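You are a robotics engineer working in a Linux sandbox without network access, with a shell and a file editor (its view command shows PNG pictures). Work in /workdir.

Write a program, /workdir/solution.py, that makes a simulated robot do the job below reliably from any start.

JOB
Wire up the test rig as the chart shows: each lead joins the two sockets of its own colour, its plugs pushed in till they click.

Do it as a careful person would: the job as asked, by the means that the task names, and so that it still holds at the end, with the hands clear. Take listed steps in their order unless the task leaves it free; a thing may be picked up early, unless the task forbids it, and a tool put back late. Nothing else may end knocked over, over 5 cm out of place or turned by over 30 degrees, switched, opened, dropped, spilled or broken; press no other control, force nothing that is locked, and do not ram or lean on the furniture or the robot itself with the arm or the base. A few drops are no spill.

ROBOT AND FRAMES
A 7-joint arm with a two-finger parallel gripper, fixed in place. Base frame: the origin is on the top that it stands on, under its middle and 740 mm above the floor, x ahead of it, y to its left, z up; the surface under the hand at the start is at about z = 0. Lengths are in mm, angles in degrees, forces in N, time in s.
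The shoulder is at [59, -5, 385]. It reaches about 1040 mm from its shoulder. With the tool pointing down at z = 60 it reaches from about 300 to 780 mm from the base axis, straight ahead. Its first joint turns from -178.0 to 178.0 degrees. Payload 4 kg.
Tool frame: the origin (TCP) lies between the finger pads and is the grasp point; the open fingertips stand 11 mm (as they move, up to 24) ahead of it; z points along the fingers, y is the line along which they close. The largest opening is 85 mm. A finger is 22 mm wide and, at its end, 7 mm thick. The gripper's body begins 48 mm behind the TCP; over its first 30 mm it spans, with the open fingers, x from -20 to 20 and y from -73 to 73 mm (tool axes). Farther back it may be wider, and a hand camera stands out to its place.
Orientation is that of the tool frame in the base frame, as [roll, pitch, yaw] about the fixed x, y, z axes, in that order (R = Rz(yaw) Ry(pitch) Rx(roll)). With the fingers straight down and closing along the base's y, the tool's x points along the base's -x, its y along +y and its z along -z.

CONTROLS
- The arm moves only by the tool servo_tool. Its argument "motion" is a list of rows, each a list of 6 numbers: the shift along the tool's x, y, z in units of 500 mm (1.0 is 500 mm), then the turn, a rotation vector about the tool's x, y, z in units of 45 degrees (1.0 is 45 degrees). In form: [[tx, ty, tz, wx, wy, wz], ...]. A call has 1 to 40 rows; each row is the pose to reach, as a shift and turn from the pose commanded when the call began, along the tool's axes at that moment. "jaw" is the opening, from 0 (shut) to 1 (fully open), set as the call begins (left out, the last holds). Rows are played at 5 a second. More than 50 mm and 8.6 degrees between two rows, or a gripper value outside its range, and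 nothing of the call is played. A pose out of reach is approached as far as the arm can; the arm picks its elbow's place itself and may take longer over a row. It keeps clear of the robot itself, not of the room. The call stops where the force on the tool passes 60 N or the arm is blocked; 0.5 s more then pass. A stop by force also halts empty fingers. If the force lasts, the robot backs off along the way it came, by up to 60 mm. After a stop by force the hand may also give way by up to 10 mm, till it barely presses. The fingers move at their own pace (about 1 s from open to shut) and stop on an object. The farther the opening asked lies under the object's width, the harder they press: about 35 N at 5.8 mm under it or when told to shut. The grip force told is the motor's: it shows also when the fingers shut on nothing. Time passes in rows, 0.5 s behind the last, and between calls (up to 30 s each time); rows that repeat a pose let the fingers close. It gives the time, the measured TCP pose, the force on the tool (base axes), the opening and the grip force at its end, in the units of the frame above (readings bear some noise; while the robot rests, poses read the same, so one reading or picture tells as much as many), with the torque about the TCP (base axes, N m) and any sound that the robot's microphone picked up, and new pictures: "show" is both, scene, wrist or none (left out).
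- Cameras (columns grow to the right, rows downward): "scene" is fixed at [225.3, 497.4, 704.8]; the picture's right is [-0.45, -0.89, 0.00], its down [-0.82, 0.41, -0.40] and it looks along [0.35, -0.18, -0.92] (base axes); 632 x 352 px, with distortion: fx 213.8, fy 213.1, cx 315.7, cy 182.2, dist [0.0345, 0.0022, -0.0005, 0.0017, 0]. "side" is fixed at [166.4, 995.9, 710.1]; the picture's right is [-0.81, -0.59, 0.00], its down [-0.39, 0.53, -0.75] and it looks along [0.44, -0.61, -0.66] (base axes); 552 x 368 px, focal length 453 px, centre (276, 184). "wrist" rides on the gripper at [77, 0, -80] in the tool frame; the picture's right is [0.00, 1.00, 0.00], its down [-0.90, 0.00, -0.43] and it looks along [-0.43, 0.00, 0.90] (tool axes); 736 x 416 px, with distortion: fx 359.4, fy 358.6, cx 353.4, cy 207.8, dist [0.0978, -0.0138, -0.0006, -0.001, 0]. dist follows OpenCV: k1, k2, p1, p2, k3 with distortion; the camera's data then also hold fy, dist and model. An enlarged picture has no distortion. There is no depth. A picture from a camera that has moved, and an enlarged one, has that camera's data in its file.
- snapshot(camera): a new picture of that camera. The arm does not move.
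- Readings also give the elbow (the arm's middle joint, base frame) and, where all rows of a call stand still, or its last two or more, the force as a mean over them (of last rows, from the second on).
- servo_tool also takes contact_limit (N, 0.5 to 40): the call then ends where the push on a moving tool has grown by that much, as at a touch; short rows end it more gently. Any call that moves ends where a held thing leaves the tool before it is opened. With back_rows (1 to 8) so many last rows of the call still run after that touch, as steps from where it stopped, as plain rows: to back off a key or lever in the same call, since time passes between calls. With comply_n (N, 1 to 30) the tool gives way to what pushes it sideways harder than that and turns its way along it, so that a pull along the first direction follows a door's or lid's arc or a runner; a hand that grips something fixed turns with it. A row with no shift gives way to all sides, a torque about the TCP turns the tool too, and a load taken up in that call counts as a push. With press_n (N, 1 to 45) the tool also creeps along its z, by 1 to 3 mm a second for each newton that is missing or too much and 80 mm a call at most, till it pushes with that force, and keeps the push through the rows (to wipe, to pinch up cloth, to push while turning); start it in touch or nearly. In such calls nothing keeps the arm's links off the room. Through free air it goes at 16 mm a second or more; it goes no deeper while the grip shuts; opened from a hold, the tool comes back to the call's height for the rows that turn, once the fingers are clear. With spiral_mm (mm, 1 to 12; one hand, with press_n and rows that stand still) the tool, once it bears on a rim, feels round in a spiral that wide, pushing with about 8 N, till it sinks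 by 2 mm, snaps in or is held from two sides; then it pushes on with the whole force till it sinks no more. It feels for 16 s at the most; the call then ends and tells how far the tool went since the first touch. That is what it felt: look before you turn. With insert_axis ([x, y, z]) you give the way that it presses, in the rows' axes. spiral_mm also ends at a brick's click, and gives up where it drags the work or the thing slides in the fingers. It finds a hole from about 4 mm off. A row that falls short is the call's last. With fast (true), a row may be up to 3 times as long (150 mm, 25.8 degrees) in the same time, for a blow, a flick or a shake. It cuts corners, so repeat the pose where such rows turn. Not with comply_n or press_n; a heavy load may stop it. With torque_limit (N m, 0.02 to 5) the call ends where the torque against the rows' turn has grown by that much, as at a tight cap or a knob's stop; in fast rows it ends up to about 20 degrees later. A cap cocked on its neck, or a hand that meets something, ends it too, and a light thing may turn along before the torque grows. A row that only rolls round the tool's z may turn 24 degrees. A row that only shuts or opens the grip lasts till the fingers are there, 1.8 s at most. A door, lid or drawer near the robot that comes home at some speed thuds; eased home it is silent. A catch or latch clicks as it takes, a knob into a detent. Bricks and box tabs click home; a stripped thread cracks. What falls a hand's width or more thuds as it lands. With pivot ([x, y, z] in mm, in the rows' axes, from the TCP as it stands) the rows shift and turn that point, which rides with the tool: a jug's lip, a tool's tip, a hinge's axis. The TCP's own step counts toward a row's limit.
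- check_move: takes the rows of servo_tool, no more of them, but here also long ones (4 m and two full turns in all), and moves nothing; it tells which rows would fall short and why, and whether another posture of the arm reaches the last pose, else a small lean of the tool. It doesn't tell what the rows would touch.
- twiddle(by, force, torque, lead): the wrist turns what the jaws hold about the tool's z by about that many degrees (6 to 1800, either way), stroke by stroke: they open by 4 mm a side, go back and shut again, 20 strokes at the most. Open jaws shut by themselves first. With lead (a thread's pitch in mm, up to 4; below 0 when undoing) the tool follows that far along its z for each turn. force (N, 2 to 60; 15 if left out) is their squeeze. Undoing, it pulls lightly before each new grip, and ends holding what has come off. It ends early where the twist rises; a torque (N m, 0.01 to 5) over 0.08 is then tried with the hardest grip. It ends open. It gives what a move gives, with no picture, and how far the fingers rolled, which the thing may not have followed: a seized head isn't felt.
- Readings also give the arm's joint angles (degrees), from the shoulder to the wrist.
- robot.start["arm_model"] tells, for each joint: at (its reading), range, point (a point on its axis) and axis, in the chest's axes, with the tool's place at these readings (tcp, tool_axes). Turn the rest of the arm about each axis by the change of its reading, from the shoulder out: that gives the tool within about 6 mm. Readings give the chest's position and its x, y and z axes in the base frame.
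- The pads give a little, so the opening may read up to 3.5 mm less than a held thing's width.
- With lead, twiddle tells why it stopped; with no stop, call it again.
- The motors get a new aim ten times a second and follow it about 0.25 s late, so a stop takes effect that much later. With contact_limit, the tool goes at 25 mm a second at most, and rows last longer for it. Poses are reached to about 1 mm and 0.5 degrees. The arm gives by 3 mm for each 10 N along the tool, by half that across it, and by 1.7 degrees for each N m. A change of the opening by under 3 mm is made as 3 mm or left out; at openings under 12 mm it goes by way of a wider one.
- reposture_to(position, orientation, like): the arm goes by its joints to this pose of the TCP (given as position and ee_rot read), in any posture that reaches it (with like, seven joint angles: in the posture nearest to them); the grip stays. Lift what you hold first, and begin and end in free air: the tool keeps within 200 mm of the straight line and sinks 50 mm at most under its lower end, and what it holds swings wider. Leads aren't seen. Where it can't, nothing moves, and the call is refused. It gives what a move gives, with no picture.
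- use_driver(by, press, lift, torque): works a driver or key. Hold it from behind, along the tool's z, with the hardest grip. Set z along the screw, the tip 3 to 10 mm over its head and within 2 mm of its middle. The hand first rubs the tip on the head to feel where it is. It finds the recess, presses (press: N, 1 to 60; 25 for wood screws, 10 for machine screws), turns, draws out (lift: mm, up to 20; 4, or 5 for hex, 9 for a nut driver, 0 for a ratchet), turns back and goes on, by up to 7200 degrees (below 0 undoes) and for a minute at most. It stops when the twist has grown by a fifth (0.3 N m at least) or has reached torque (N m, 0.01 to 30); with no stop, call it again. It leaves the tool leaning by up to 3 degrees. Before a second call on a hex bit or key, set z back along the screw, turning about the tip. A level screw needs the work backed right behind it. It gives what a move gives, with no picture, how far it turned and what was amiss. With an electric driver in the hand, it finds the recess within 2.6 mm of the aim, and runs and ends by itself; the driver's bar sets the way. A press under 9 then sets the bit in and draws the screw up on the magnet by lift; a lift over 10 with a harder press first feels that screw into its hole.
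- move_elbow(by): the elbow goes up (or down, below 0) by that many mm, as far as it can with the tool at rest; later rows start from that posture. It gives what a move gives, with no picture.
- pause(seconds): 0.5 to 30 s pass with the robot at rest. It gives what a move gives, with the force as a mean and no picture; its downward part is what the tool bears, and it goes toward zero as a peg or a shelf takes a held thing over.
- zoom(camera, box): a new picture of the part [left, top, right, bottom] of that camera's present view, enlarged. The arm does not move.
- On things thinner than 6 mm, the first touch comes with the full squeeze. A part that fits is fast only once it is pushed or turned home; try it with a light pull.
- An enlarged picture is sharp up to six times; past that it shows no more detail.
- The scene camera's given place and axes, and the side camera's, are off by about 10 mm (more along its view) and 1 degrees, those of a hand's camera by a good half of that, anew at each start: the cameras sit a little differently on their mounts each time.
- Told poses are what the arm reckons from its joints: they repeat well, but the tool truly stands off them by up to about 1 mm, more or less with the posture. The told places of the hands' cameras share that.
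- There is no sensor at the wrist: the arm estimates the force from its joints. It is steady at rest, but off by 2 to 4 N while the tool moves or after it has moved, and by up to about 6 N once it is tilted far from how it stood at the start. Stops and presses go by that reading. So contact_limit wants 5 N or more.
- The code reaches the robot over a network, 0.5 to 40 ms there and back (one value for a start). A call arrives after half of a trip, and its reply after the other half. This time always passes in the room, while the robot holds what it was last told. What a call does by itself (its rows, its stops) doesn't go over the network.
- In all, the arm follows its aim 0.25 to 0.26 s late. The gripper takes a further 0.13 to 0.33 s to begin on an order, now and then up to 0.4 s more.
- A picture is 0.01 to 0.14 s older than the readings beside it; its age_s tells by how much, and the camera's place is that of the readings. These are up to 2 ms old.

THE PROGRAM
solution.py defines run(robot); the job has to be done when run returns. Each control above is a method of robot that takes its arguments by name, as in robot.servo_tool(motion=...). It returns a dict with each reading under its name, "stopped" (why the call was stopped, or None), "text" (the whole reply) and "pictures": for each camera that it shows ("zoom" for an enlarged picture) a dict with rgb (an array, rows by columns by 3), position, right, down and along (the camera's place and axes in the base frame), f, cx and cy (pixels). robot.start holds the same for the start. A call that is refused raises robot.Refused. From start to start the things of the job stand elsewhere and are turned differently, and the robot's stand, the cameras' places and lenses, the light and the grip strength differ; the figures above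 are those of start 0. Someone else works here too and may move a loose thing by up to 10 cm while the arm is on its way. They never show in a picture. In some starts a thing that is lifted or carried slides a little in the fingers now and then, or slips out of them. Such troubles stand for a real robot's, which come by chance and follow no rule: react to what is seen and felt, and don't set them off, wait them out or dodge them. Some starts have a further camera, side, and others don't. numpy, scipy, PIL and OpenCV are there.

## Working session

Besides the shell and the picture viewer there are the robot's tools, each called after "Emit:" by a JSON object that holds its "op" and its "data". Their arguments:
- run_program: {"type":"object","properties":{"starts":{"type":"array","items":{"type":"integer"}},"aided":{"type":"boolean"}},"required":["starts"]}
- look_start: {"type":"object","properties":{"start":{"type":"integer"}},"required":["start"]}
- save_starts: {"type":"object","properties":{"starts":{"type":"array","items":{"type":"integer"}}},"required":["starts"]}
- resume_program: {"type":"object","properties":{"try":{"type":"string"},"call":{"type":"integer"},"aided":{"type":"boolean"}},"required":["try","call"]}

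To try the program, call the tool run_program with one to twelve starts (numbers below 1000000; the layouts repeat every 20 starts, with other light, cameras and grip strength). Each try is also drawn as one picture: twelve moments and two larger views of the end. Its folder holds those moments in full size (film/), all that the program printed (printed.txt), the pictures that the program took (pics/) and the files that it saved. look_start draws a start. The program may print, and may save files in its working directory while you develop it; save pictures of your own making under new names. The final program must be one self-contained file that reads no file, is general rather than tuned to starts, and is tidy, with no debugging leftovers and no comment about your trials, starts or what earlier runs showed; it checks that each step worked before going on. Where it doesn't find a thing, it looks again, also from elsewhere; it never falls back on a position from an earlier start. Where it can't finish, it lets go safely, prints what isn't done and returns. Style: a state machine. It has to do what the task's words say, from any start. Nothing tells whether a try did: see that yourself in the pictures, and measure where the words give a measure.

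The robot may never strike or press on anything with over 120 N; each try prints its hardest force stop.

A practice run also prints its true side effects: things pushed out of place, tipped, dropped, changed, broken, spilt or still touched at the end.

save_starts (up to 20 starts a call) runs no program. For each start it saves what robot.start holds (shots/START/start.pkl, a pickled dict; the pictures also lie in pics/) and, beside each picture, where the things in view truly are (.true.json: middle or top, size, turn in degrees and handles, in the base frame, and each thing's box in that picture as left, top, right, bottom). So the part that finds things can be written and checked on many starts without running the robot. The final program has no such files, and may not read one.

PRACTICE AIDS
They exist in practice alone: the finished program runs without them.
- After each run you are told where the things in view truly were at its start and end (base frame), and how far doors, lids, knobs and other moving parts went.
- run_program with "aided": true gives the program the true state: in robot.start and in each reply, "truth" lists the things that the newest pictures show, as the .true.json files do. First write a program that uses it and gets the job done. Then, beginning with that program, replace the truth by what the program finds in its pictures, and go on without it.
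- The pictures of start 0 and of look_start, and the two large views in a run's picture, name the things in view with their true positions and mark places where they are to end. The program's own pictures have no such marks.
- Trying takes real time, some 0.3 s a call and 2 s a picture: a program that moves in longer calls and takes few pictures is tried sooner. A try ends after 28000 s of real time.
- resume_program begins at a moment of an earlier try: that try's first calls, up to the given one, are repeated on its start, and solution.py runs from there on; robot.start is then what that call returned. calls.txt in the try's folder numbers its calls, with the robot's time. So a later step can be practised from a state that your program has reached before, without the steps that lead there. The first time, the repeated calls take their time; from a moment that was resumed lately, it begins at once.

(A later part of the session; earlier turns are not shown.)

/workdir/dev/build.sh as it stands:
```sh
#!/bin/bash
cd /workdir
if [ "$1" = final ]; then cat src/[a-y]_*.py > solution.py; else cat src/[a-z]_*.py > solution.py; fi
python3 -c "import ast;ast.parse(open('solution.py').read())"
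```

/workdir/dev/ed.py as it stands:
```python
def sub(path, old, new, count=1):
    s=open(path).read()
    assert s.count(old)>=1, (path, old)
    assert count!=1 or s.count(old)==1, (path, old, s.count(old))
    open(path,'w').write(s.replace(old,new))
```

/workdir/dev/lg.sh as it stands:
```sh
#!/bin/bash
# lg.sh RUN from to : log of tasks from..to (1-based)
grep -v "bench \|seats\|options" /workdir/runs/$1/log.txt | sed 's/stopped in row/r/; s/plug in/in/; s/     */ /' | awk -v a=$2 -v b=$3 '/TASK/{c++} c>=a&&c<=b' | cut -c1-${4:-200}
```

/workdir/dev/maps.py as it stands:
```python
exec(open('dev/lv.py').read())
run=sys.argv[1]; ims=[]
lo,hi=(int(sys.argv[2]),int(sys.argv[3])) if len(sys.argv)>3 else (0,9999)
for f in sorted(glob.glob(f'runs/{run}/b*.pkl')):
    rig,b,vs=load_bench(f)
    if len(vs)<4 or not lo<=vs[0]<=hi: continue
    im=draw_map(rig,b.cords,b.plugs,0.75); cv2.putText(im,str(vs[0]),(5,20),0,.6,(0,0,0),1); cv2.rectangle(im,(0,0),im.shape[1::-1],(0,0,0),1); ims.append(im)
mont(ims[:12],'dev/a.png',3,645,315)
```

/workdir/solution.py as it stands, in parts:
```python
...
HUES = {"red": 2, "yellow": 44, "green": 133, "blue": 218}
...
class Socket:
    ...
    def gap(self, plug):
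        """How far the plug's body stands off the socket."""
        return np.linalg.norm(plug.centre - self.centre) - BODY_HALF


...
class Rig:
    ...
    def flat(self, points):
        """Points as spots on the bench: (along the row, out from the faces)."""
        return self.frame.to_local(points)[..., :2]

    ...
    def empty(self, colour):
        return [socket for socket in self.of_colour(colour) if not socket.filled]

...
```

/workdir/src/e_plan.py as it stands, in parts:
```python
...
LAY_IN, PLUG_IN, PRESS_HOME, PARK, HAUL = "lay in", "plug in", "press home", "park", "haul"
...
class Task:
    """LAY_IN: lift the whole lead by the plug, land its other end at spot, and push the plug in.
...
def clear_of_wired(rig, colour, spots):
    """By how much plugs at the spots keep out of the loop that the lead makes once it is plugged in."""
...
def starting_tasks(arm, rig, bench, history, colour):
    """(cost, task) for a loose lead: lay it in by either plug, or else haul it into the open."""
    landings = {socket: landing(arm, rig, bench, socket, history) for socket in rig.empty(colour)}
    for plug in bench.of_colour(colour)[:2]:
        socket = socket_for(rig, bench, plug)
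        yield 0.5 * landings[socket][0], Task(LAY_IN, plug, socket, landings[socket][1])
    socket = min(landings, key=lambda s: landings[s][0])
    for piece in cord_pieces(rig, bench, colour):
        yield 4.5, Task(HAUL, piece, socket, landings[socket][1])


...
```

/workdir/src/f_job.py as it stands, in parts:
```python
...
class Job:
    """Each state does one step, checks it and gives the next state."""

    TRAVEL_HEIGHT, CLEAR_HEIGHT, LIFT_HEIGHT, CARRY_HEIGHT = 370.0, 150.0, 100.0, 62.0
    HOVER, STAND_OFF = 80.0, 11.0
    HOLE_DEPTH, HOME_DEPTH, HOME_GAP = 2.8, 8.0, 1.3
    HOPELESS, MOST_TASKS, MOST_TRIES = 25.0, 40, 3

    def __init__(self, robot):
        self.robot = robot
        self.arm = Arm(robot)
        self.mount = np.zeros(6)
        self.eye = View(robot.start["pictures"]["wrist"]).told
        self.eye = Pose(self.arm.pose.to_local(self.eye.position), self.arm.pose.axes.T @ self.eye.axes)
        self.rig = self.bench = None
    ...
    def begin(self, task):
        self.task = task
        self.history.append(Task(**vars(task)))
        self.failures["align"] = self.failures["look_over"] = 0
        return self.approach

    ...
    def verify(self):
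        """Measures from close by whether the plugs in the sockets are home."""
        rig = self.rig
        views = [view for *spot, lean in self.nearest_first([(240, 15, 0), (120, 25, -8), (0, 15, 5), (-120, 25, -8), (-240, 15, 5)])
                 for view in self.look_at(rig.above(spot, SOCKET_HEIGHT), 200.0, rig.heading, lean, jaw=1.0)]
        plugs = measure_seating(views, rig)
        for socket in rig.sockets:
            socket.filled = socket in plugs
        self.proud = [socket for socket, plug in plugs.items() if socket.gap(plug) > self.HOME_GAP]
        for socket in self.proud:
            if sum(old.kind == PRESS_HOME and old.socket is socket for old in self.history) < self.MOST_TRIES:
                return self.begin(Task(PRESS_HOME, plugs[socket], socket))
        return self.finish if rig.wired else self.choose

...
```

View /workdir/dev/a.png

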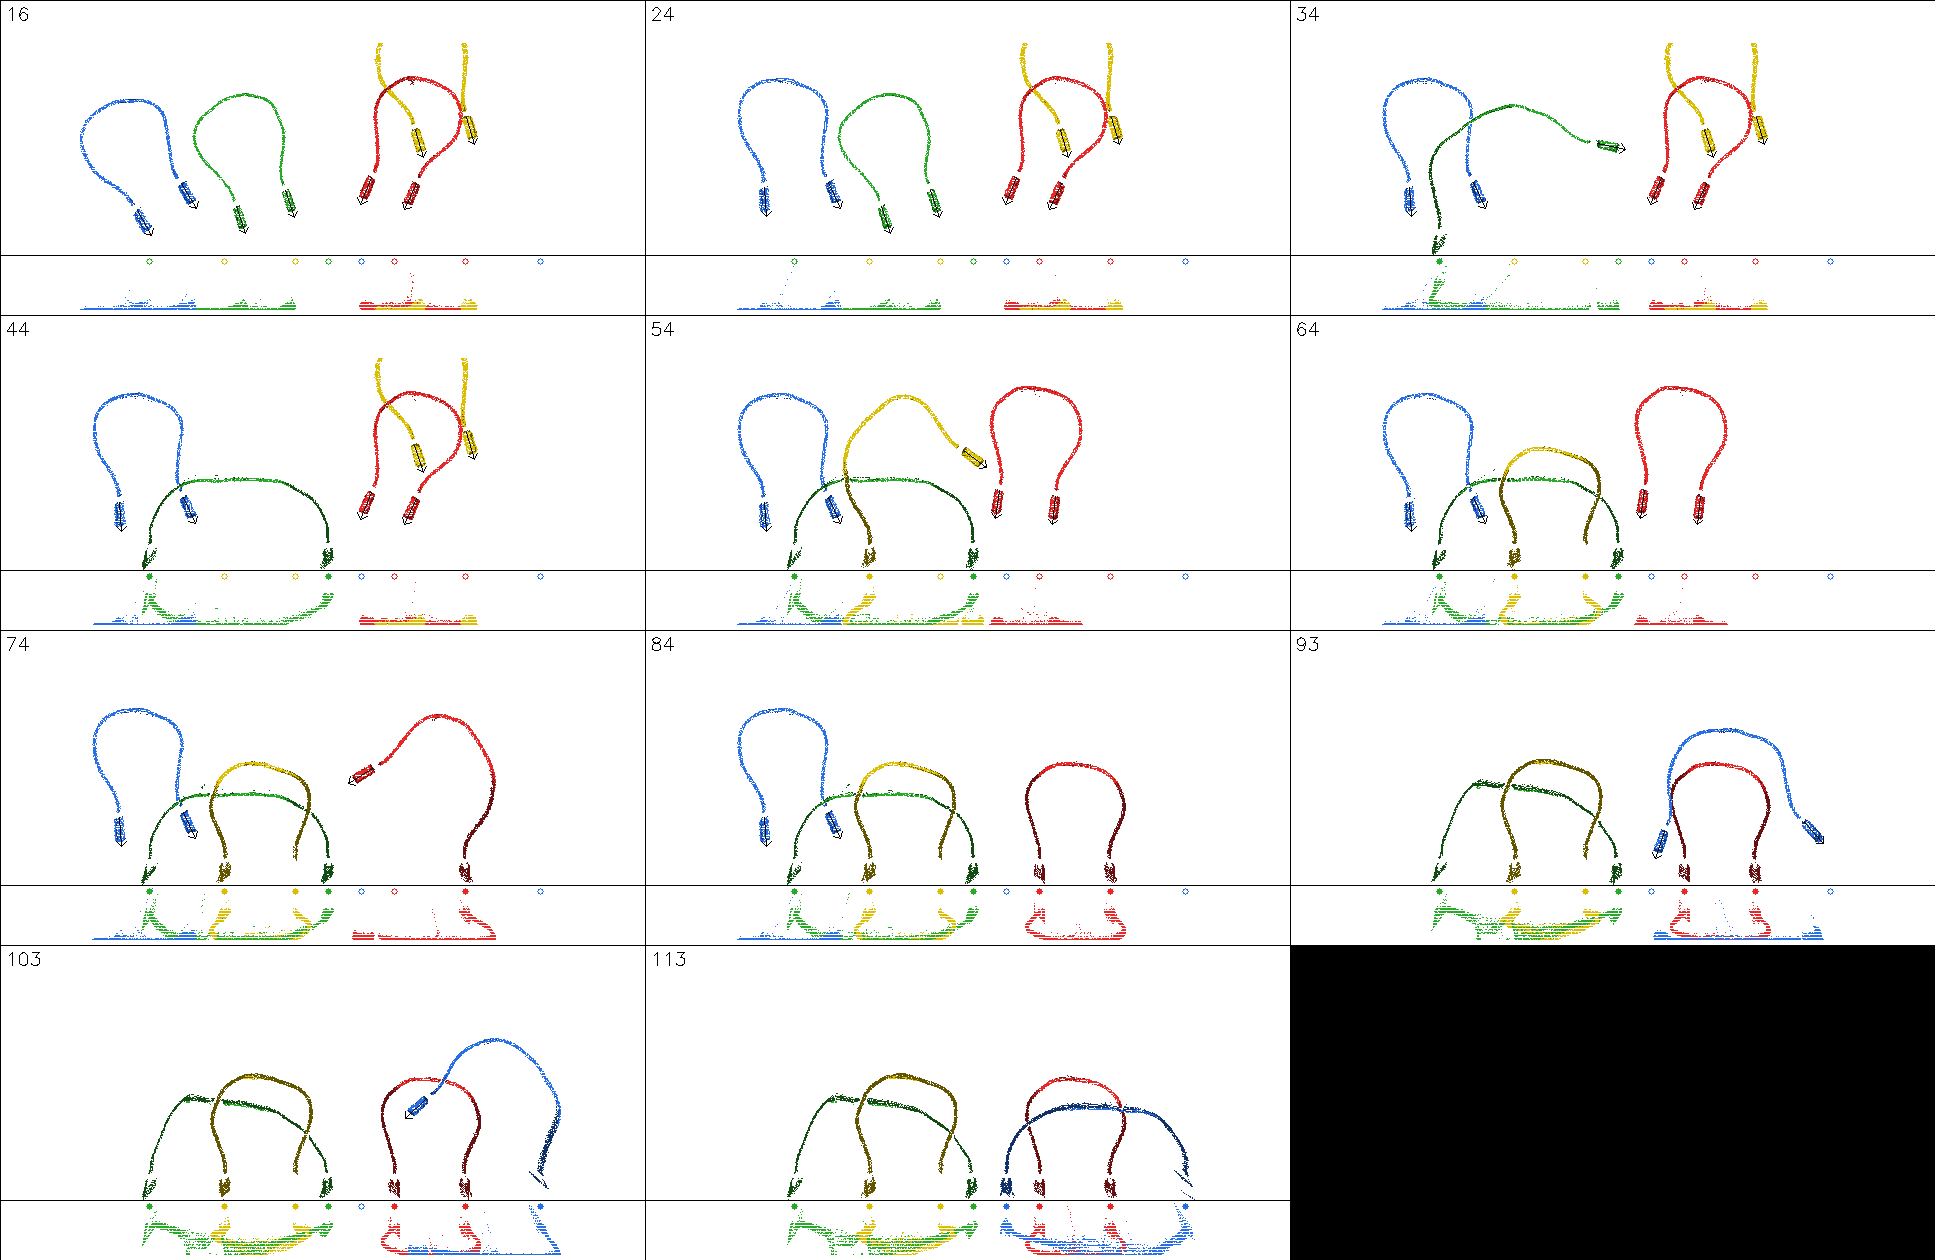

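```bash
cd /workdir && grep -H "measure_seating \[[0-9]*, [0-9]*, [0-9]*, [0-9]*, " runs/01[2-9]*/log.txt | sed 's/runs.//; s/.log.txt: *measure_seating \[[^]]*\]//; s/\/-\?[0-9]*//g' | awk '{printf "%s ",$1; for(i=2;i<=NF;i++){split($i,a,":"); printf "%s ",a[2]}; print ""}'; dev/lg.sh 019_start27 8 20 200 | grep -v "call\|after\|hole_off"; python3 dev/maps.py 019_start27 40 999
```

```text
012_start2 -0.2 
012_start2 -0.3 -0.6 
012_start2 -0.4 0.7 -0.3 
012_start2 0.7 -0.2 0.6 -0.7 
012_start2 0.8 0.9 -0.2 0.9 -0.6 
012_start2 0.5 0.6 0.8 0.1 0.6 -0.6 
012_start2 0.4 0.7 0.6 -0.1 0.4 0.4 -0.6 
012_start2 0.3 0.4 0.8 -0.0 0.5 -0.1 0.6 -0.6 
012_start4 -0.3 
012_start4 0.3 -0.5 
012_start4 0.3 0.6 -0.5 
012_start4 0.2 0.6 -0.5 
012_start4 0.7 0.0 0.3 -0.4 
012_start4 0.9 0.9 0.4 0.7 -0.4 
012_start4 0.8 0.7 0.8 0.2 0.6 -0.5 
012_start4 0.8 0.6 0.7 0.2 0.4 0.6 -0.2 
012_start4 0.9 0.8 0.8 0.3 0.7 0.6 0.5 -0.2 
012_start5 -0.5 
012_start5 -0.1 -0.3 
012_start5 0.0 0.9 -0.1 
012_start5 -0.1 0.7 -0.6 
012_start5 0.7 -0.2 0.5 -0.2 
012_start5 0.7 0.9 0.2 0.7 -0.6 
012_start5 0.8 0.5 0.8 0.2 0.7 -0.5 
012_start5 0.8 0.6 0.9 0.3 0.2 0.7 -0.5 
012_start5 0.7 0.6 1.1 0.1 0.5 0.4 0.9 -0.4 
013_start10 0.3 -0.3 -0.1 -0.1 0.1 0.1 -0.1 -0.2 
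013_start3 -0.3 -0.3 -0.5 4.9 
013_start3 -0.0 -0.0 -0.1 -0.2 -0.1 0.0 0.1 -0.1 
013_start6 0.1 0.3 0.1 0.1 
013_start6 0.5 0.3 0.2 0.5 1.3 -0.2 0.1 -0.1 
013_start7 0.5 0.6 -0.5 0.1 0.4 0.9 -0.6 -0.5 
013_start8 5.4 0.6 0.5 0.5 0.6 
013_start8 0.5 0.9 0.5 0.5 0.6 0.3 0.1 -0.0 
013_start9 0.3 0.0 0.8 3.2 -0.3 -0.0 -0.1 
013_start9 0.0 0.7 3.1 -0.3 0.1 -0.1 
013_start9 -0.1 0.9 0.3 0.3 -0.0 -0.4 
013_start9 -0.1 0.7 0.2 -0.3 -0.1 -0.2 
013_start9 -0.0 0.5 -0.1 0.2 0.1 0.1 
013_start9 0.7 3.9 0.1 0.8 0.3 -0.1 0.1 0.1 
013_start9 0.8 0.5 -0.2 0.8 0.2 0.5 0.0 -0.4 
014_start11 3.8 0.2 0.1 0.2 0.2 0.2 -0.3 0.4 
014_start11 0.0 0.3 -0.2 -0.0 -0.1 0.0 -0.5 -0.7 
014_start12 -0.0 0.2 0.1 -0.1 -0.1 0.1 
014_start12 0.2 0.2 0.0 0.2 0.1 -0.0 -0.0 0.1 
014_start13 0.1 0.3 0.2 0.1 0.1 -0.3 -0.4 -0.2 
014_start15 0.4 0.5 0.5 0.3 0.2 0.5 0.6 0.8 
014_start16 0.5 0.8 1.0 0.4 0.3 0.6 -0.1 -0.1 
014_start17 0.2 -0.1 0.3 1.8 
014_start17 0.1 0.0 -0.0 0.2 0.2 -0.0 -0.0 0.5 
014_start18 4.4 0.5 0.5 0.2 -0.1 -0.1 
014_start18 0.0 0.4 0.0 0.5 -0.3 -0.2 
014_start18 0.3 0.3 0.7 0.5 0.3 -0.2 0.1 0.2 
014_start19 0.2 0.4 0.0 0.3 -0.0 0.2 0.2 0.5 
018_start12 0.4 0.3 0.1 0.5 0.4 -0.3 0.3 0.0 
018_start14 0.0 0.4 -0.3 0.1 -0.0 0.9 -0.6 -0.3 
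018_start18 0.4 0.1 0.4 0.4 0.3 -0.1 -0.0 -0.2 
018_start9 0.2 0.3 0.1 0.6 0.3 0.2 -0.1 -0.7 
019_start21 0.4 -0.0 0.5 0.6 0.4 0.8 0.0 0.6 
019_start27 0.4 0.2 0.3 0.1 0.4 0.1 0.2 0.2 
019_start33 -0.1 -0.1 4.8 -0.2 
019_start33 -0.1 -0.3 -0.1 -0.3 -0.2 -0.1 -0.4 -0.4 
019_start35 0.0 0.3 -0.1 0.6 0.2 -0.0 -0.3 1.2 
019_start37 0.1 0.4 -0.0 -0.0 0.3 0.3 0.3 -0.1 
019_start39 0.2 0.2 0.2 0.1 0.1 0.1 0.1 0.5 
 TASK yellow[254.9 134.3   6.4] h25 p1 sc1.00 lay in spot [-195.  165.] -> -66
 plan_grip yellow[255.1 134.6   6.4] h25 p1 sc1.00 lay in spot [-195.  165.] -> -66 cost 0.00 held [-5.  -0.  19.3] lean -1 roll -0 ERR [ 0.7 -0.3  0.4] h-0 p0
 plan_grip yellow[255.4 134.9   6.4] h25 p1 sc1.00 lay in spot [-195.  165.] -> -66 cost 0.00 held [-5.   0.  19.3] lean -1 roll 0 ERR [ 0.9 -0.1  0.4] h-0 p0
 fit_held_plug v91 [-7.4 -0.  20.5] p-1.6 -> [-7.6  1.1 20.5] p-1.8 sc0.96 TRUE [-6.5  0.2 19.6] p-2
 TASK yellow[-65.9  14.   40. ] h0 p0 sc0.00 lay in spot [-255.  150.] -> -66
 measure_seating [97, 98, 99] r160:-0.4/4 r66:-0.2/1 y-66:-0.3/1 g-22:0.2/-0 b22:0.3/-1 g-260:-0.6/5
 plan_grip yellow[-66.   13.7  39.7] h0 p1 sc0.00 lay in spot [-255.  150.] -> -66 cost 0.00 held [-5.  -0.  19.3] lean -1 roll 0 ERR [ 0.6 -0.5 -0.3] h0 p1
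 fit_held_plug v100 [-6.   0.  18.7] p-1.5 -> [-6.3  1.3 18.7] p-1.3 sc0.97 TRUE [-5.2  0.8 18.4] p-1
 TASK yellow[-65.9  14.   40. ] h0 p0 sc0.00 lay in spot [-300.  120.] -> -66
 measure_seating [106, 107, 108] r160:-0.6/5 r66:-0.4/3 y-66:-0.3/1 g-22:-0.3/1 b22:0.0/-0 g-260:-0.7/6
 plan_grip yellow[-66.   13.7  39.7] h0 p1 sc0.00 lay in spot [-300.  120.] -> -66 cost 0.00 held [-5.  -0.  19.3] lean -1 roll 0 ERR [ 0.7 -0.5 -0.3] h0 p1
 fit_held_plug v109 [-5.   0.  19.2] p-1.5 -> [-6.7  1.2 19.2] p-2.2 sc0.96 TRUE [-6.5  0.4 19.4] p-5
 TASK yellow[-65.9  14.   40. ] h0 p0 sc0.00 lay in spot [-240.  180.] -> -66
 measure_seating [115, 116, 117] r160:-0.5/4 r66:-0.1/1 y-66:-0.2/1 g-22:0.3/-0 b22:0.4/-1 g-260:-0.5/6
 plan_grip yellow[-65.8  13.7  39.8] h-0 p1 sc0.00 lay in spot [-240.  180.] -> -66 cost 0.00 held [-5.   0.  19.3] lean -1 roll -0 ERR [ 0.8 -0.5 -0.2] h-0 p1
 fit_held_plug v118 [-5.3  0.  19.2] p-1.5 -> [-6.9  1.2 19.2] p-2.0 sc1.00 TRUE [-6.8  0.5 19.2] p-4
 TASK yellow[-65.9  14.   40. ] h0 p0 sc0.00 lay in spot [-285.  165.] -> -66
 measure_seating [124, 125, 126] r160:-0.6/4 r66:-0.2/1 y-66:0.0/1 g-22:0.1/-0 b22:0.2/-0 g-260:-0.6/6
 plan_grip yellow[-66.   14.   39.8] h0 p1 sc0.00 lay in spot [-285.  165.] -> -66 cost 0.00 held [-5.   0.  19.3] lean -1 roll 0 ERR [ 0.6 -0.2 -0.2] h0 p1
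 fit_held_plug v127 [-4.9  0.  19. ] p-1.5 -> [-4.6  1.2 19. ] p-1.6 sc0.98 TRUE [-4.9  0.5 18.8] p-1
 TASK yellow[-282.9  153.7    6.4] h-81 p1 sc1.00 in -> -160
 plan_grip yellow[-282.7  153.8    6.4] h-82 p1 sc1.00 in -> -160 cost 0.00 held [-5.   0.  19.3] lean -1 roll 0 ERR [ 0.8 -0.5 -0.6] h-1 p2
 plan_grip yellow[-283.4  153.5    6.4] h-82 p1 sc1.00 in -> -160 cost 0.00 held [-5.  -0.  19.3] lean -1 roll 0 ERR [ 0.2 -0.9 -0.6] h-0 p2
 fit_held_plug v137 [-4.7  0.  18.8] p-1.5 -> [-5.5  1.3 18.8] p-1.2 sc0.98 TRUE [-5.   0.4 18.6] p1
 measure_seating [143, 144, 145, 146, 147] r160:0.4/-1 r66:0.2/-1 y-66:0.3/-2 g-22:0.1/0 b260:0.4/-0 b22:0.1/-0 y-160:0.2/-1 g-260:0.2/1
TRACE lo su, R1+, R2+, Yp, B1+, B2+, G1+, G2+, Y1+, Yu+, Yu+, Yu+, Yu+, Y2 L in al pr2 pu re ov ve fi
```

View /workdir/dev/a.png

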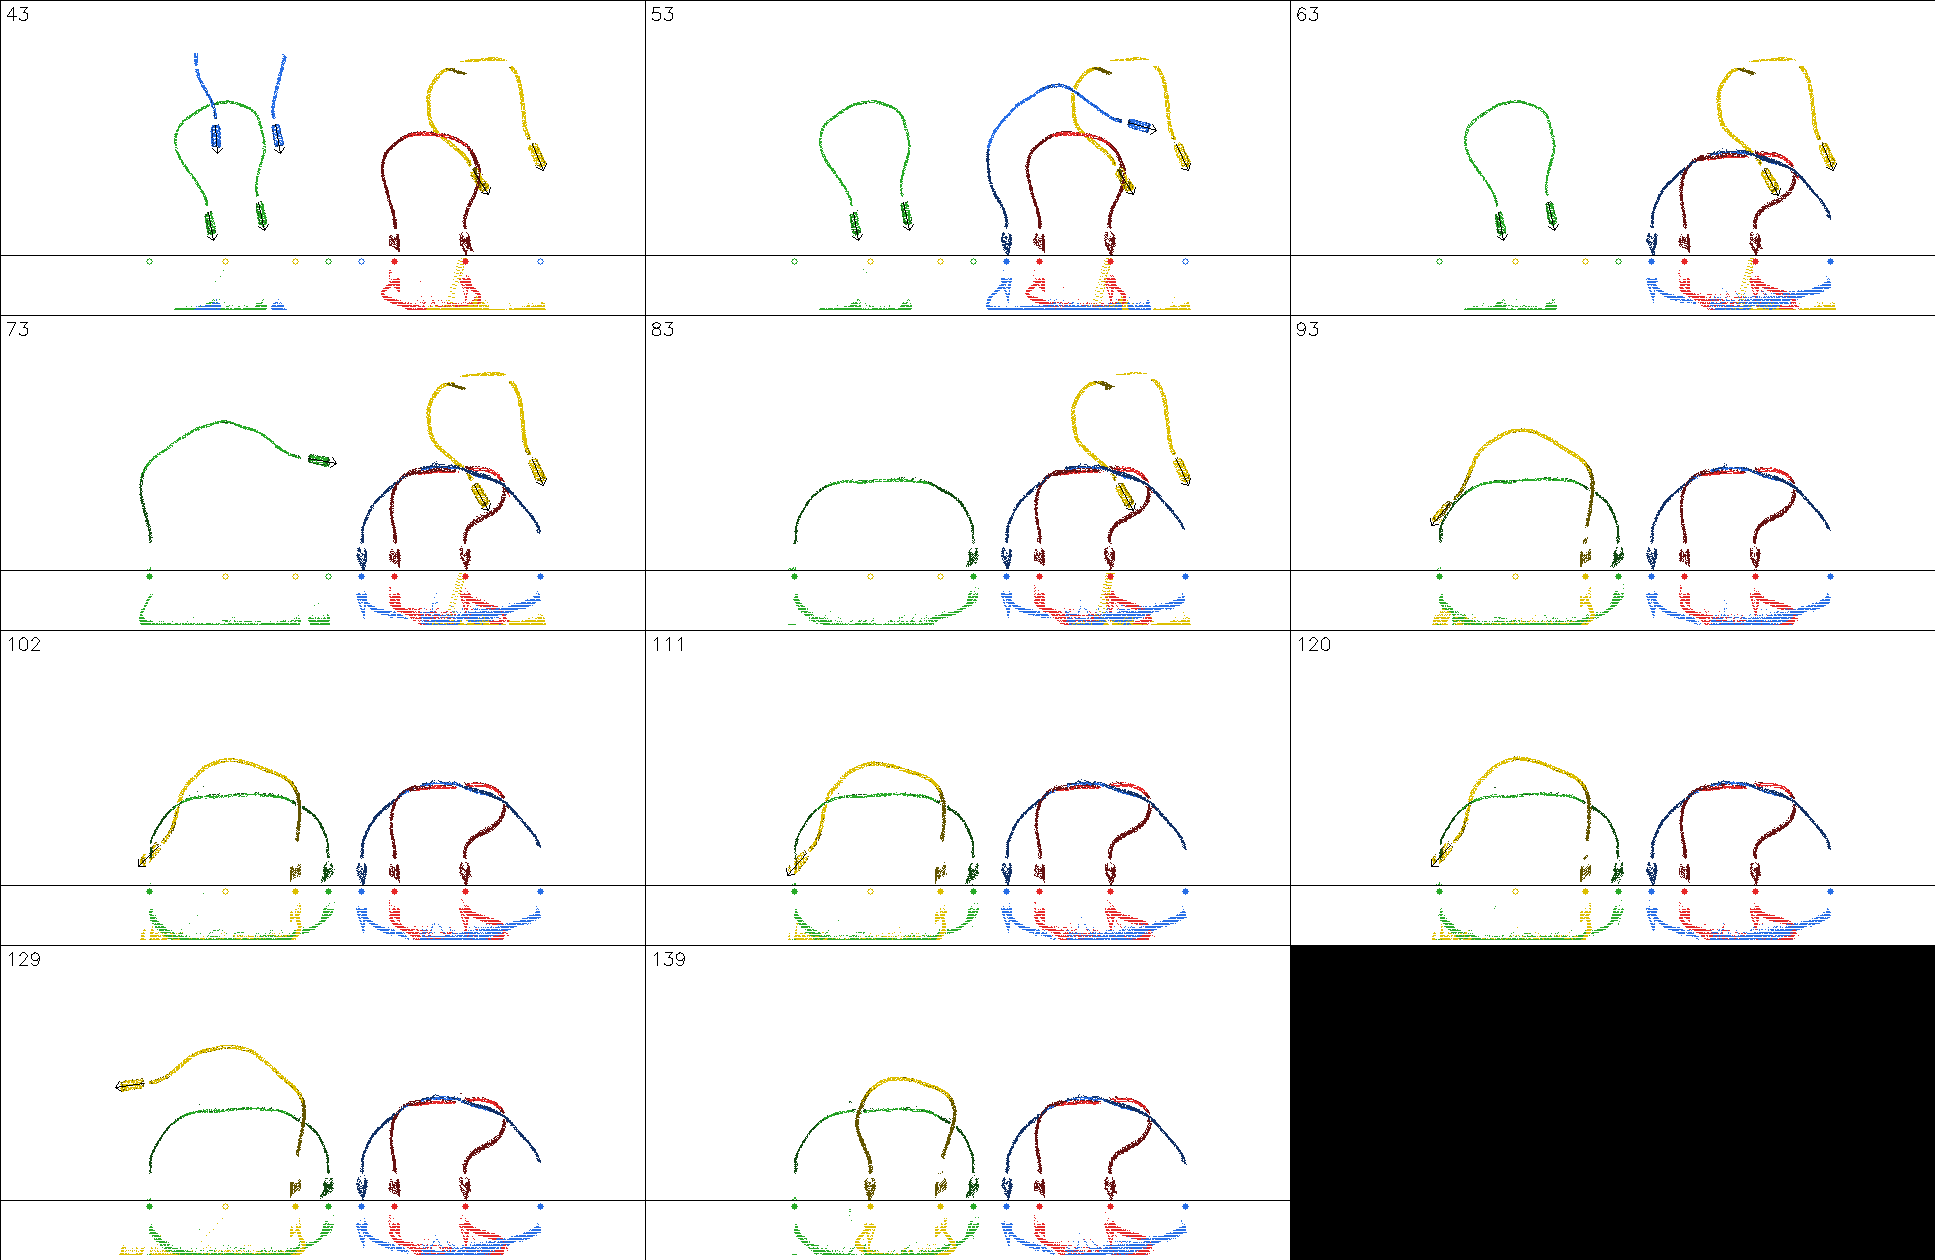

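```bash
cd /workdir && cat > dev/land.py <<'EOF'
import re,sys,numpy as np
np.set_printoptions(precision=0,suppress=True)
for run in sys.argv[1:]:
    L=open(run+'/log.txt').read().split('\n')
    for i,l in enumerate(L):
        m=re.search(r'TASK (\w+)\[([^\]]*)\].*lay in spot \[([^\]]*)\] -> (\S+)',l)
        if not m: continue
        c=m.group(1); spot=np.array(m.group(3).split(),float); sock=float(m.group(4))
        k=next((k for k in range(i,len(L)) if L[k].startswith('[look_over')),None)
        b=next(x for x in L[k:] if ' bench ' in x)
        P=[(np.array(p.split(),float),h) for p,h in re.findall(c+r'\[([^\]]*)\] h(\S+)',b)]
        nxt=next((x for x in L[k:] if 'TASK' in x),'')
        way=np.sign(sock-spot[0])
        print(run[5:],c[0],'u' if 'sc0.00' in l else ' ',f'{sock:5.0f}',spot,' '.join(f'err toward {(p[0]-spot[0])*way:.0f} d {p[1]-spot[1]:.0f} z{p[2]:.0f} h{float(h)*way:.0f}' for p,h in P),'RELAY' if 'sc0.00' in nxt else '')
EOF
python3 dev/land.py runs/01[89]*; dev/lg.sh 019_start33 3 6 200 | grep -v "hole_off"
```

```text
018_start12 r     160 [ 30. 150.] err toward 3 d -8 z6 h-50 
018_start12 g    -260 [-30. 150.] err toward 41 d -94 z6 h-27 err toward 199 d -75 z6 h26 
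018_start12 b      22 [225. 105.] err toward 18 d -16 z6 h-47 
018_start12 g     -22 [-255.  135.] err toward 20 d -6 z6 h-84 
018_start12 y    -160 [-30. 165.] err toward -4 d -5 z6 h-64 
018_start14 r     160 [ 30. 150.] err toward -61 d -32 z6 h-61 
018_start14 g     -22 [-180.  180.] err toward 5 d -4 z6 h-68 
018_start14 y     -66 [-270.  180.] err toward -9 d -9 z6 h-71 err toward 163 d -120 z6 h-0 
018_start14 y    -160 [-30. 150.] err toward 9 d 6 z8 h-69 
018_start14 b      22 [240. 105.] err toward 17 d -43 z6 h-50 
018_start18 g    -260 [-30. 150.] err toward 7 d -3 z6 h-79 
018_start18 r     160 [ 30. 150.] err toward -7 d 0 z6 h-60 
018_start18 y     -66 [-195.  165.] err toward -10 d -9 z6 h-60 
018_start18 b      22 [240. 105.] err toward 10 d -2 z6 h-61 
018_start9 g    -260 [-75. 120.] err toward -1 d -1 z6 h-56 
018_start9 r     160 [ 30. 150.] err toward -9 d 1 z6 h-57 
018_start9 y     -66 [-240.  180.] err toward -5 d -4 z6 h-70 
018_start9 b      22 [240. 105.] err toward 6 d -2 z6 h-63 
019_start21 y     -66 [-225.  150.] err toward 0 d -4 z8 h-62 
019_start21 r     160 [-15. 180.] err toward -36 d -2 z6 h-84 
019_start21 b      22 [240. 135.] err toward 5 d -2 z6 h-72 
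019_start21 g    -260 [-105.  105.] err toward 4 d -0 z6 h-42 
019_start27 r     160 [ 30. 150.] err toward 2 d 1 z6 h-56 
019_start27 b      22 [195. 180.] err toward -3 d -7 z6 h-75 
019_start27 g    -260 [-30. 150.] err toward 5 d -4 z6 h-80 
019_start27 y     -66 [-195.  165.] err toward -61 d -87 z8 h-39 RELAY
019_start27 y u   -66 [-255.  150.] err toward -3 d -108 z6 h-44 RELAY
019_start27 y u   -66 [-300.  120.] err toward 46 d -89 z6 h-39 RELAY
019_start27 y u   -66 [-240.  180.] err toward -16 d -138 z6 h-42 RELAY
019_start27 y u   -66 [-285.  165.] err toward 2 d -11 z6 h-81 
019_start33 r     160 [ 30. 150.] err toward 1 d 1 z6 h-56 
019_start33 b     260 [120. 105.] err toward 28 d -31 z9 h-40 RELAY
019_start33 b u   260 [120. 105.] err toward 22 d -22 z8 h-43 
019_start33 g    -260 [-30. 150.] err toward 10 d -2 z6 h-79 
019_start33 y    -160 [-30. 150.] err toward -5 d 0 z6 h-58 
019_start35 g    -260 [-30. 150.] err toward 7 d -4 z6 h-78 
019_start35 y    -160 [-30. 150.] err toward -6 d 1 z6 h-54 
019_start35 r     160 [ 30. 150.] err toward -5 d -2 z6 h-58 
019_start35 b     260 [120. 105.] err toward -85 d -47 z6 h-19 err toward 116 d -32 z8 h43 
019_start35 b     260 [105. 120.] err toward -7 d 5 z6 h-48 
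019_start37 r      66 [225. 105.] err toward 18 d -18 z6 h-52 
019_start37 b      22 [270. 105.] err toward 12 d 3 z6 h-66 
019_start37 g    -260 [-30. 150.] err toward 6 d -11 z6 h-77 
019_start37 y     -66 [-195.  180.] err toward -4 d -2 z6 h-69 
019_start39 g    -260 [-45. 135.] err toward 3 d 10 z6 h-75 
019_start39 y     -66 [-195.  150.] err toward -3 d 1 z6 h-56 
019_start39 r      66 [195. 150.] err toward -3 d -1 z6 h-57 
019_start39 b      22 [255. 135.] err toward 12 d -22 z6 h-66 
 TASK blue[-83.9 128.5   6.4] h5 p1 sc1.00 lay in spot [120. 105.] -> 260
 plan_grip blue[-84.2 128.3   6.4] h5 p1 sc1.00 lay in spot [120. 105.] -> 260 cost 0.70 held [-5.   2.5 19.3] lean -1 roll 0 ERR [ 0.1  0.6 -0.6] h1 p2
 plan_grip blue[-84.1 128.1   6.4] h5 p1 sc0.88 lay in spot [120. 105.] -> 260 cost 0.76 held [-5.   2.5 19.3] lean -1 roll -0 ERR [ 0.2  0.5 -0.6] h1 p2
 fit_held_plug v50 [-5.1  0.  19.2] p-1.8 -> [-7.3  0.1 19.2] p-1.8 sc0.98 TRUE [-6.1 -0.2 17.7] p0
 call 136 stop: r 13: LIMIT | heard None F[-0.3, 1.1, 0.8] w12.3 at [260.4  25.7  58.5]
 after probe: tip-socket [ 0.6 -5.1 -0.8] rot [179.9, -1.3, 90.2]
 call 137 stop: r 18: LIMIT | heard snap F[-0.1, 0.2, 0.7] w12.3 at [259.9  18.8  58.4]
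 after push: tip-socket [  0.6 -12.1  -0.7] rot [179.0, -0.9, 90.5]
[look_over] call 139 t=226.8 v51 cpu 19
 TASK blue[260.1  13.9  40.2] h0 p0 sc0.00 lay in spot [120. 105.] -> 260
 measure_seating [56, 57, 58] r66:-0.3/2 r160:-0.3/3 b260:-0.0/0
 plan_grip blue[260.1  13.9  40.2] h0 p0 sc0.00 lay in spot [120. 105.] -> 260 cost 0.00 held [-5.   0.  19.3] lean -1 roll 0 ERR [0.3 0.7 0.2] h0 p1
 call 159 stop: None | heard pop F[-0.3, -0.4, -0.4] w12.3 at [260.1  53.3  59.2]
 fit_held_plug v59 [-4.8 -0.  19.4] p-1.6 -> [-5.5 -0.  19.4] p-1.5 sc0.98 TRUE [-5.6 -0.5 19.6] p-1
 call 172 stop: r 11: LIMIT | heard None F[0.3, -0.6, 0.2] w12.3 at [260.7  24.7  59.4]
 after probe: tip-socket [ 0.8 -4.4  0. ] rot [179.9, -0.8, 90.3]
 call 173 stop: r 18: LIMIT | heard snap F[-1.0, 1.7, -0.8] w12.3 at [260.4  18.5  59.5]
 after push: tip-socket [  0.5 -10.6   0.1] rot [179.7, -0.8, 90.2]
[look_over] call 175 t=297.2 v60 cpu 23
 TASK blue[141.6  82.9   8.4] h-43 p-3 sc1.00 in -> 22
 plan_grip blue[141.3  81.7   6.4] h-45 p1 sc1.00 in -> 22 cost 6.50 held [-5.   2.5 21.3] lean -1 roll 7 ERR [ 0.6 -0.3 -1.6] h-2 p6
 plan_grip blue[140.5  82.1   6.4] h-44 p1 sc0.97 in -> 22 cost 4.21 held [-5.   2.5 21.3] lean -1 roll 7 ERR [-0.2  0.1 -1.6] h-1 p6
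 fit_held_plug v69 [-4.4  0.  21.3] p-1.3 -> [-5.7  0.1 21.4] p-0.8 sc0.97 TRUE [-4.3 -0.4 19.6] p4
 call 203 stop: r 13: LIMIT | heard None F[-0.8, -1.4, 0.0] w12.3 at [22.6 23.5 61.3]
 after probe: tip-socket [ 0.8 -6.3  0.6] rot [-179.8, 0.3, 90.1]
 call 204 stop: r 15: LIMIT | heard None F[-0.1, -3.6, 0.6] w12.7 at [22.1 18.9 62. ]
 after push: tip-socket [  0.6 -10.6   1. ] rot [179.6, -0.3, 90.4]
[look_over] call 206 t=344.2 v70 cpu 28
[verify] call 215 t=352.0 v74 cpu 31
 measure_seating [75, 76, 77, 78, 79] r66:-0.1/-1 r160:-0.1/-1 b22:4.8/-1 b260:-0.2/-1
 measure_seating [80, 81, 82] r66:-0.2/-0 r160:-0.3/2 b22:4.9/-1 b260:-0.2/2
 plan_grip blue[23.6 18.7 40.1] h-5 p-1 sc0.00 press home -> 22 cost 0.00 held [-5.  -0.  19.3] lean -1 roll 0 ERR [0.7 0.9 0.1] h-1 p-1
 call 237 stop: r 26: LIMIT | heard snap F[1.5, 0.5, -0.5] w12.7 at [22.1 10.7 59.4]
 after push: tip-socket [  0.6 -20.2   0.6] rot [179.5, -1.3, 90.6]
[look_over] call 239 t=381.6 v82 cpu 33
 TASK green[-141.9   45.1    6.4] h8 p1 sc0.99 lay in spot [-30. 150.] -> -260
 plan_grip green[-142.3   44.8    6.4] h8 p1 sc0.99 lay in spot [-30. 150.] -> -260 cost 0.00 held [-5.   0.  19.3] lean -1 roll 0 ERR [-0.1  1.2  0.4] h0 p0
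 plan_grip green[-142.    44.9    6.4] h8 p1 sc0.91 lay in spot [-30. 150.] -> -260 cost 0.00 held [-5.   0.  19.3] lean -1 roll -0 ERR [0.2 1.4 0.4] h0 p0
 fit_held_plug v91 [-4.5 -0.  19.7] p-1.3 -> [-5.  -0.3 19.7] p-1.5 sc0.94 TRUE [-5.9 -0.7 20.1] p-1
 call 272 stop: r 11: LIMIT | heard None F[0.1, 0.9, -2.2] w12.3 at [-260.2   25.    59.5]
 after probe: tip-socket [-0.3 -3.7  0. ] rot [-179.8, -0.9, 90.0]
 call 273 stop: r 24: LIMIT | heard snap F[-0.8, 1.3, -0.5] w12.7 at [-260.2   10.2   59.3]
 after push: tip-socket [ -0.4 -18.6  -0.1] rot [-179.9, -0.7, 89.9]
[look_over] call 275 t=450.9 v92 cpu 37
```

```bash
cd /workdir && python3 - <<'EOF'
exec(open('dev/ed.py').read())
sub('src/f_job.py','''        for socket in self.proud:
            if sum(old.kind == PRESS_HOME and old.socket is socket for old in self.history) < self.MOST_TRIES:
                return self.begin(Task(PRESS_HOME, plugs[socket], socket))
''','''        pressed = [task.socket for task in itertools.takewhile(lambda task: task.kind == PRESS_HOME, self.history[::-1])]
        for socket, plug in plugs.items():
            tries = self.MOST_TRIES if socket in self.proud else int(socket.gap(plug) > self.DOUBTFUL_GAP)
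            if pressed.count(socket) < tries:
                return self.begin(Task(PRESS_HOME, plug, socket))
''')
sub('src/f_job.py','''    HOLE_DEPTH, HOME_DEPTH, HOME_GAP = 2.8, 8.0, 1.3
''','''    HOLE_DEPTH, HOME_DEPTH = 2.8, 8.0
    DOUBTFUL_GAP, HOME_GAP = 0.7, 1.3
''')
sub('src/f_job.py','"""Measures from close by whether the plugs in the sockets are home."""','"""Measures from close by whether the plugs in the sockets are home, and presses on those in doubt."""')
sub('src/e_plan.py','''    """(cost, task) for a loose lead: lay it in by either plug, or else haul it into the open."""
''','''    """(cost, task) for a loose lead: lay it in by either plug, or else haul it into the open.
    A plug inside the loop of a wired lead would draw the whole cord under that one, and tug at it."""
''')
sub('src/e_plan.py','''        yield 0.5 * landings[socket][0], Task(LAY_IN, plug, socket, landings[socket][1])
''','''        fenced = any(clear_of_wired(rig, other, rig.flat([plug.centre]))[0] < -18.0 for other in HUES if not rig.empty(other))
        yield 0.5 * landings[socket][0] + 2.0 * fenced, Task(LAY_IN, plug, socket, landings[socket][1])
''')
EOF
dev/build.sh; cat >> solution.py <<'EOF'

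_st=starting_tasks
def starting_tasks(arm,rig,bench,history,colour):
    done=any(t.kind==HAUL and t.plug.colour==colour for t in history)
    for c,t in _st(arm,rig,bench,history,colour):
        yield (c-4.5 if t.kind==HAUL else c+10,t) if not done else (c-(0 if t.kind==HAUL else 3),t)
EOF
```

```text
(no output)
```

Emit:
{"op": "run_program", "data": {"starts": [20,23], "aided": true}}

```text
start 20: the program ran to its end; ended at 1285 s after 827 calls; force stops 0; side effects: none; picture: runs/020_start20/film.png
truly, at the start (base frame, mm): blue lead middle [262.0, 544.0, 1.0]; blue plug middle [299.0, 446.0, 6.0], turned -178.0 degrees; blue plug middle [231.0, 443.0, 6.0], turned -178.0 degrees; red lead middle [523.0, 522.0, 3.0]; red plug middle [544.0, 420.0, 6.0], turned 172.0 degrees; red plug middle [476.0, 428.0, 6.0], turned 172.0 degrees; yellow lead middle [684.0, 564.0, -2.0]; yellow plug middle [702.0, 461.0, 6.0], turned 171.0 degrees; yellow plug middle [634.0, 471.0, 6.0], turned 171.0 degrees; green lead middle [455.0, 463.0, 3.0]; green plug middle [476.0, 360.0, 6.0], turned 172.0 degrees; green plug middle [408.0, 369.0, 6.0], turned 172.0 degrees
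truly, at the end (base frame, mm): blue lead middle [599.0, 392.0, 34.0]; blue plug middle [730.0, 313.0, 40.0], turned -179.0 degrees; blue plug middle [492.0, 313.0, 41.0], turned -179.0 degrees; red lead middle [582.0, 410.0, 20.0]; red plug middle [536.0, 313.0, 40.0], turned 0.0 degrees; red plug middle [630.0, 313.0, 40.0], turned 1.0 degrees; yellow lead middle [360.0, 410.0, 18.0]; yellow plug middle [404.0, 313.0, 40.0], turned -180.0 degrees; yellow plug middle [310.0, 313.0, 40.0], turned -180.0 degrees; green lead middle [326.0, 391.0, 15.0]; green plug middle [448.0, 313.0, 40.0], turned -180.0 degrees; green plug middle [210.0, 313.0, 40.0], turned 180.0 degrees; wiring chart middle [442.0, 40.0, 133.0], turned 162.0 degrees
lo su, Rc ap gr li ho out la re, Rp, Gc ap gr li ho out la re, Rp, R1 H in la re, Bc ap gr li ho out la re, G1+, G2+, Rp, R1+, R2+, Yp, B1 H in la re, Yc ap gr li ho out la re, Y1+, Y2+, B1+, B2+ ov ve, Rh ap gr pu re ov ve, Rh ap gr pu re ov ve, Rh ap gr pu re ov ve, Bh ap gr pu re ov ve, Rh ap gr pu re ov ve, Gh ap gr pu re ov ve, Bh ap gr pu re ov ve fi
Not done: a plug of the red lead is not home.

start 23: the program ran to its end; ended at 878 s after 506 calls; force stops 0; side effects: none; picture: runs/020_start23/film.png
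truly, at the start (base frame, mm): blue lead middle [253.0, 473.0, 3.0]; blue plug middle [279.0, 371.0, 6.0], turned 175.0 degrees; blue plug middle [210.0, 377.0, 6.0], turned 175.0 degrees; red lead middle [535.0, 460.0, 3.0]; red plug middle [542.0, 363.0, 6.0], turned 179.0 degrees; red plug middle [472.0, 364.0, 6.0], turned 179.0 degrees; yellow lead middle [726.0, 539.0, 1.0]; yellow plug middle [736.0, 435.0, 6.0], turned 166.0 degrees; yellow plug middle [669.0, 451.0, 6.0], turned 166.0 degrees; green lead middle [446.0, 529.0, 2.0]; green plug middle [474.0, 428.0, 6.0], turned 176.0 degrees; green plug middle [405.0, 433.0, 6.0], turned 176.0 degrees; wiring chart middle [409.0, 32.0, 133.0], turned 170.0 degrees
truly, at the end (base frame, mm): blue lead middle [615.0, 395.0, 33.0]; blue plug middle [492.0, 313.0, 40.0], turned 0.0 degrees; blue plug middle [730.0, 313.0, 40.0], turned 1.0 degrees; red lead middle [609.0, 407.0, 19.0]; red plug middle [630.0, 313.0, 40.0], turned -180.0 degrees; red plug middle [536.0, 313.0, 40.0], turned -180.0 degrees; yellow lead middle [355.0, 408.0, 18.0]; yellow plug middle [404.0, 313.0, 40.0], turned -180.0 degrees; yellow plug middle [310.0, 313.0, 40.0], turned -180.0 degrees; green lead middle [327.0, 392.0, 17.0]; green plug middle [448.0, 313.0, 40.0], turned -180.0 degrees; green plug middle [210.0, 313.0, 40.0], turned 180.0 degrees; wiring chart middle [409.0, 32.0, 133.0], turned 170.0 degrees
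lo su, Rc ap gr li ho out la re, R1+, R2+, Bc ap gr li ho out la re, Gc ap gr li ho out la re, G1+, G2+, Yp, B1+, B2+, Yc ap gr li ho out la re, Y1 H in al pr2 pu re, Y2+ ov ve, Yh ap gr pu re ov ve fi
```

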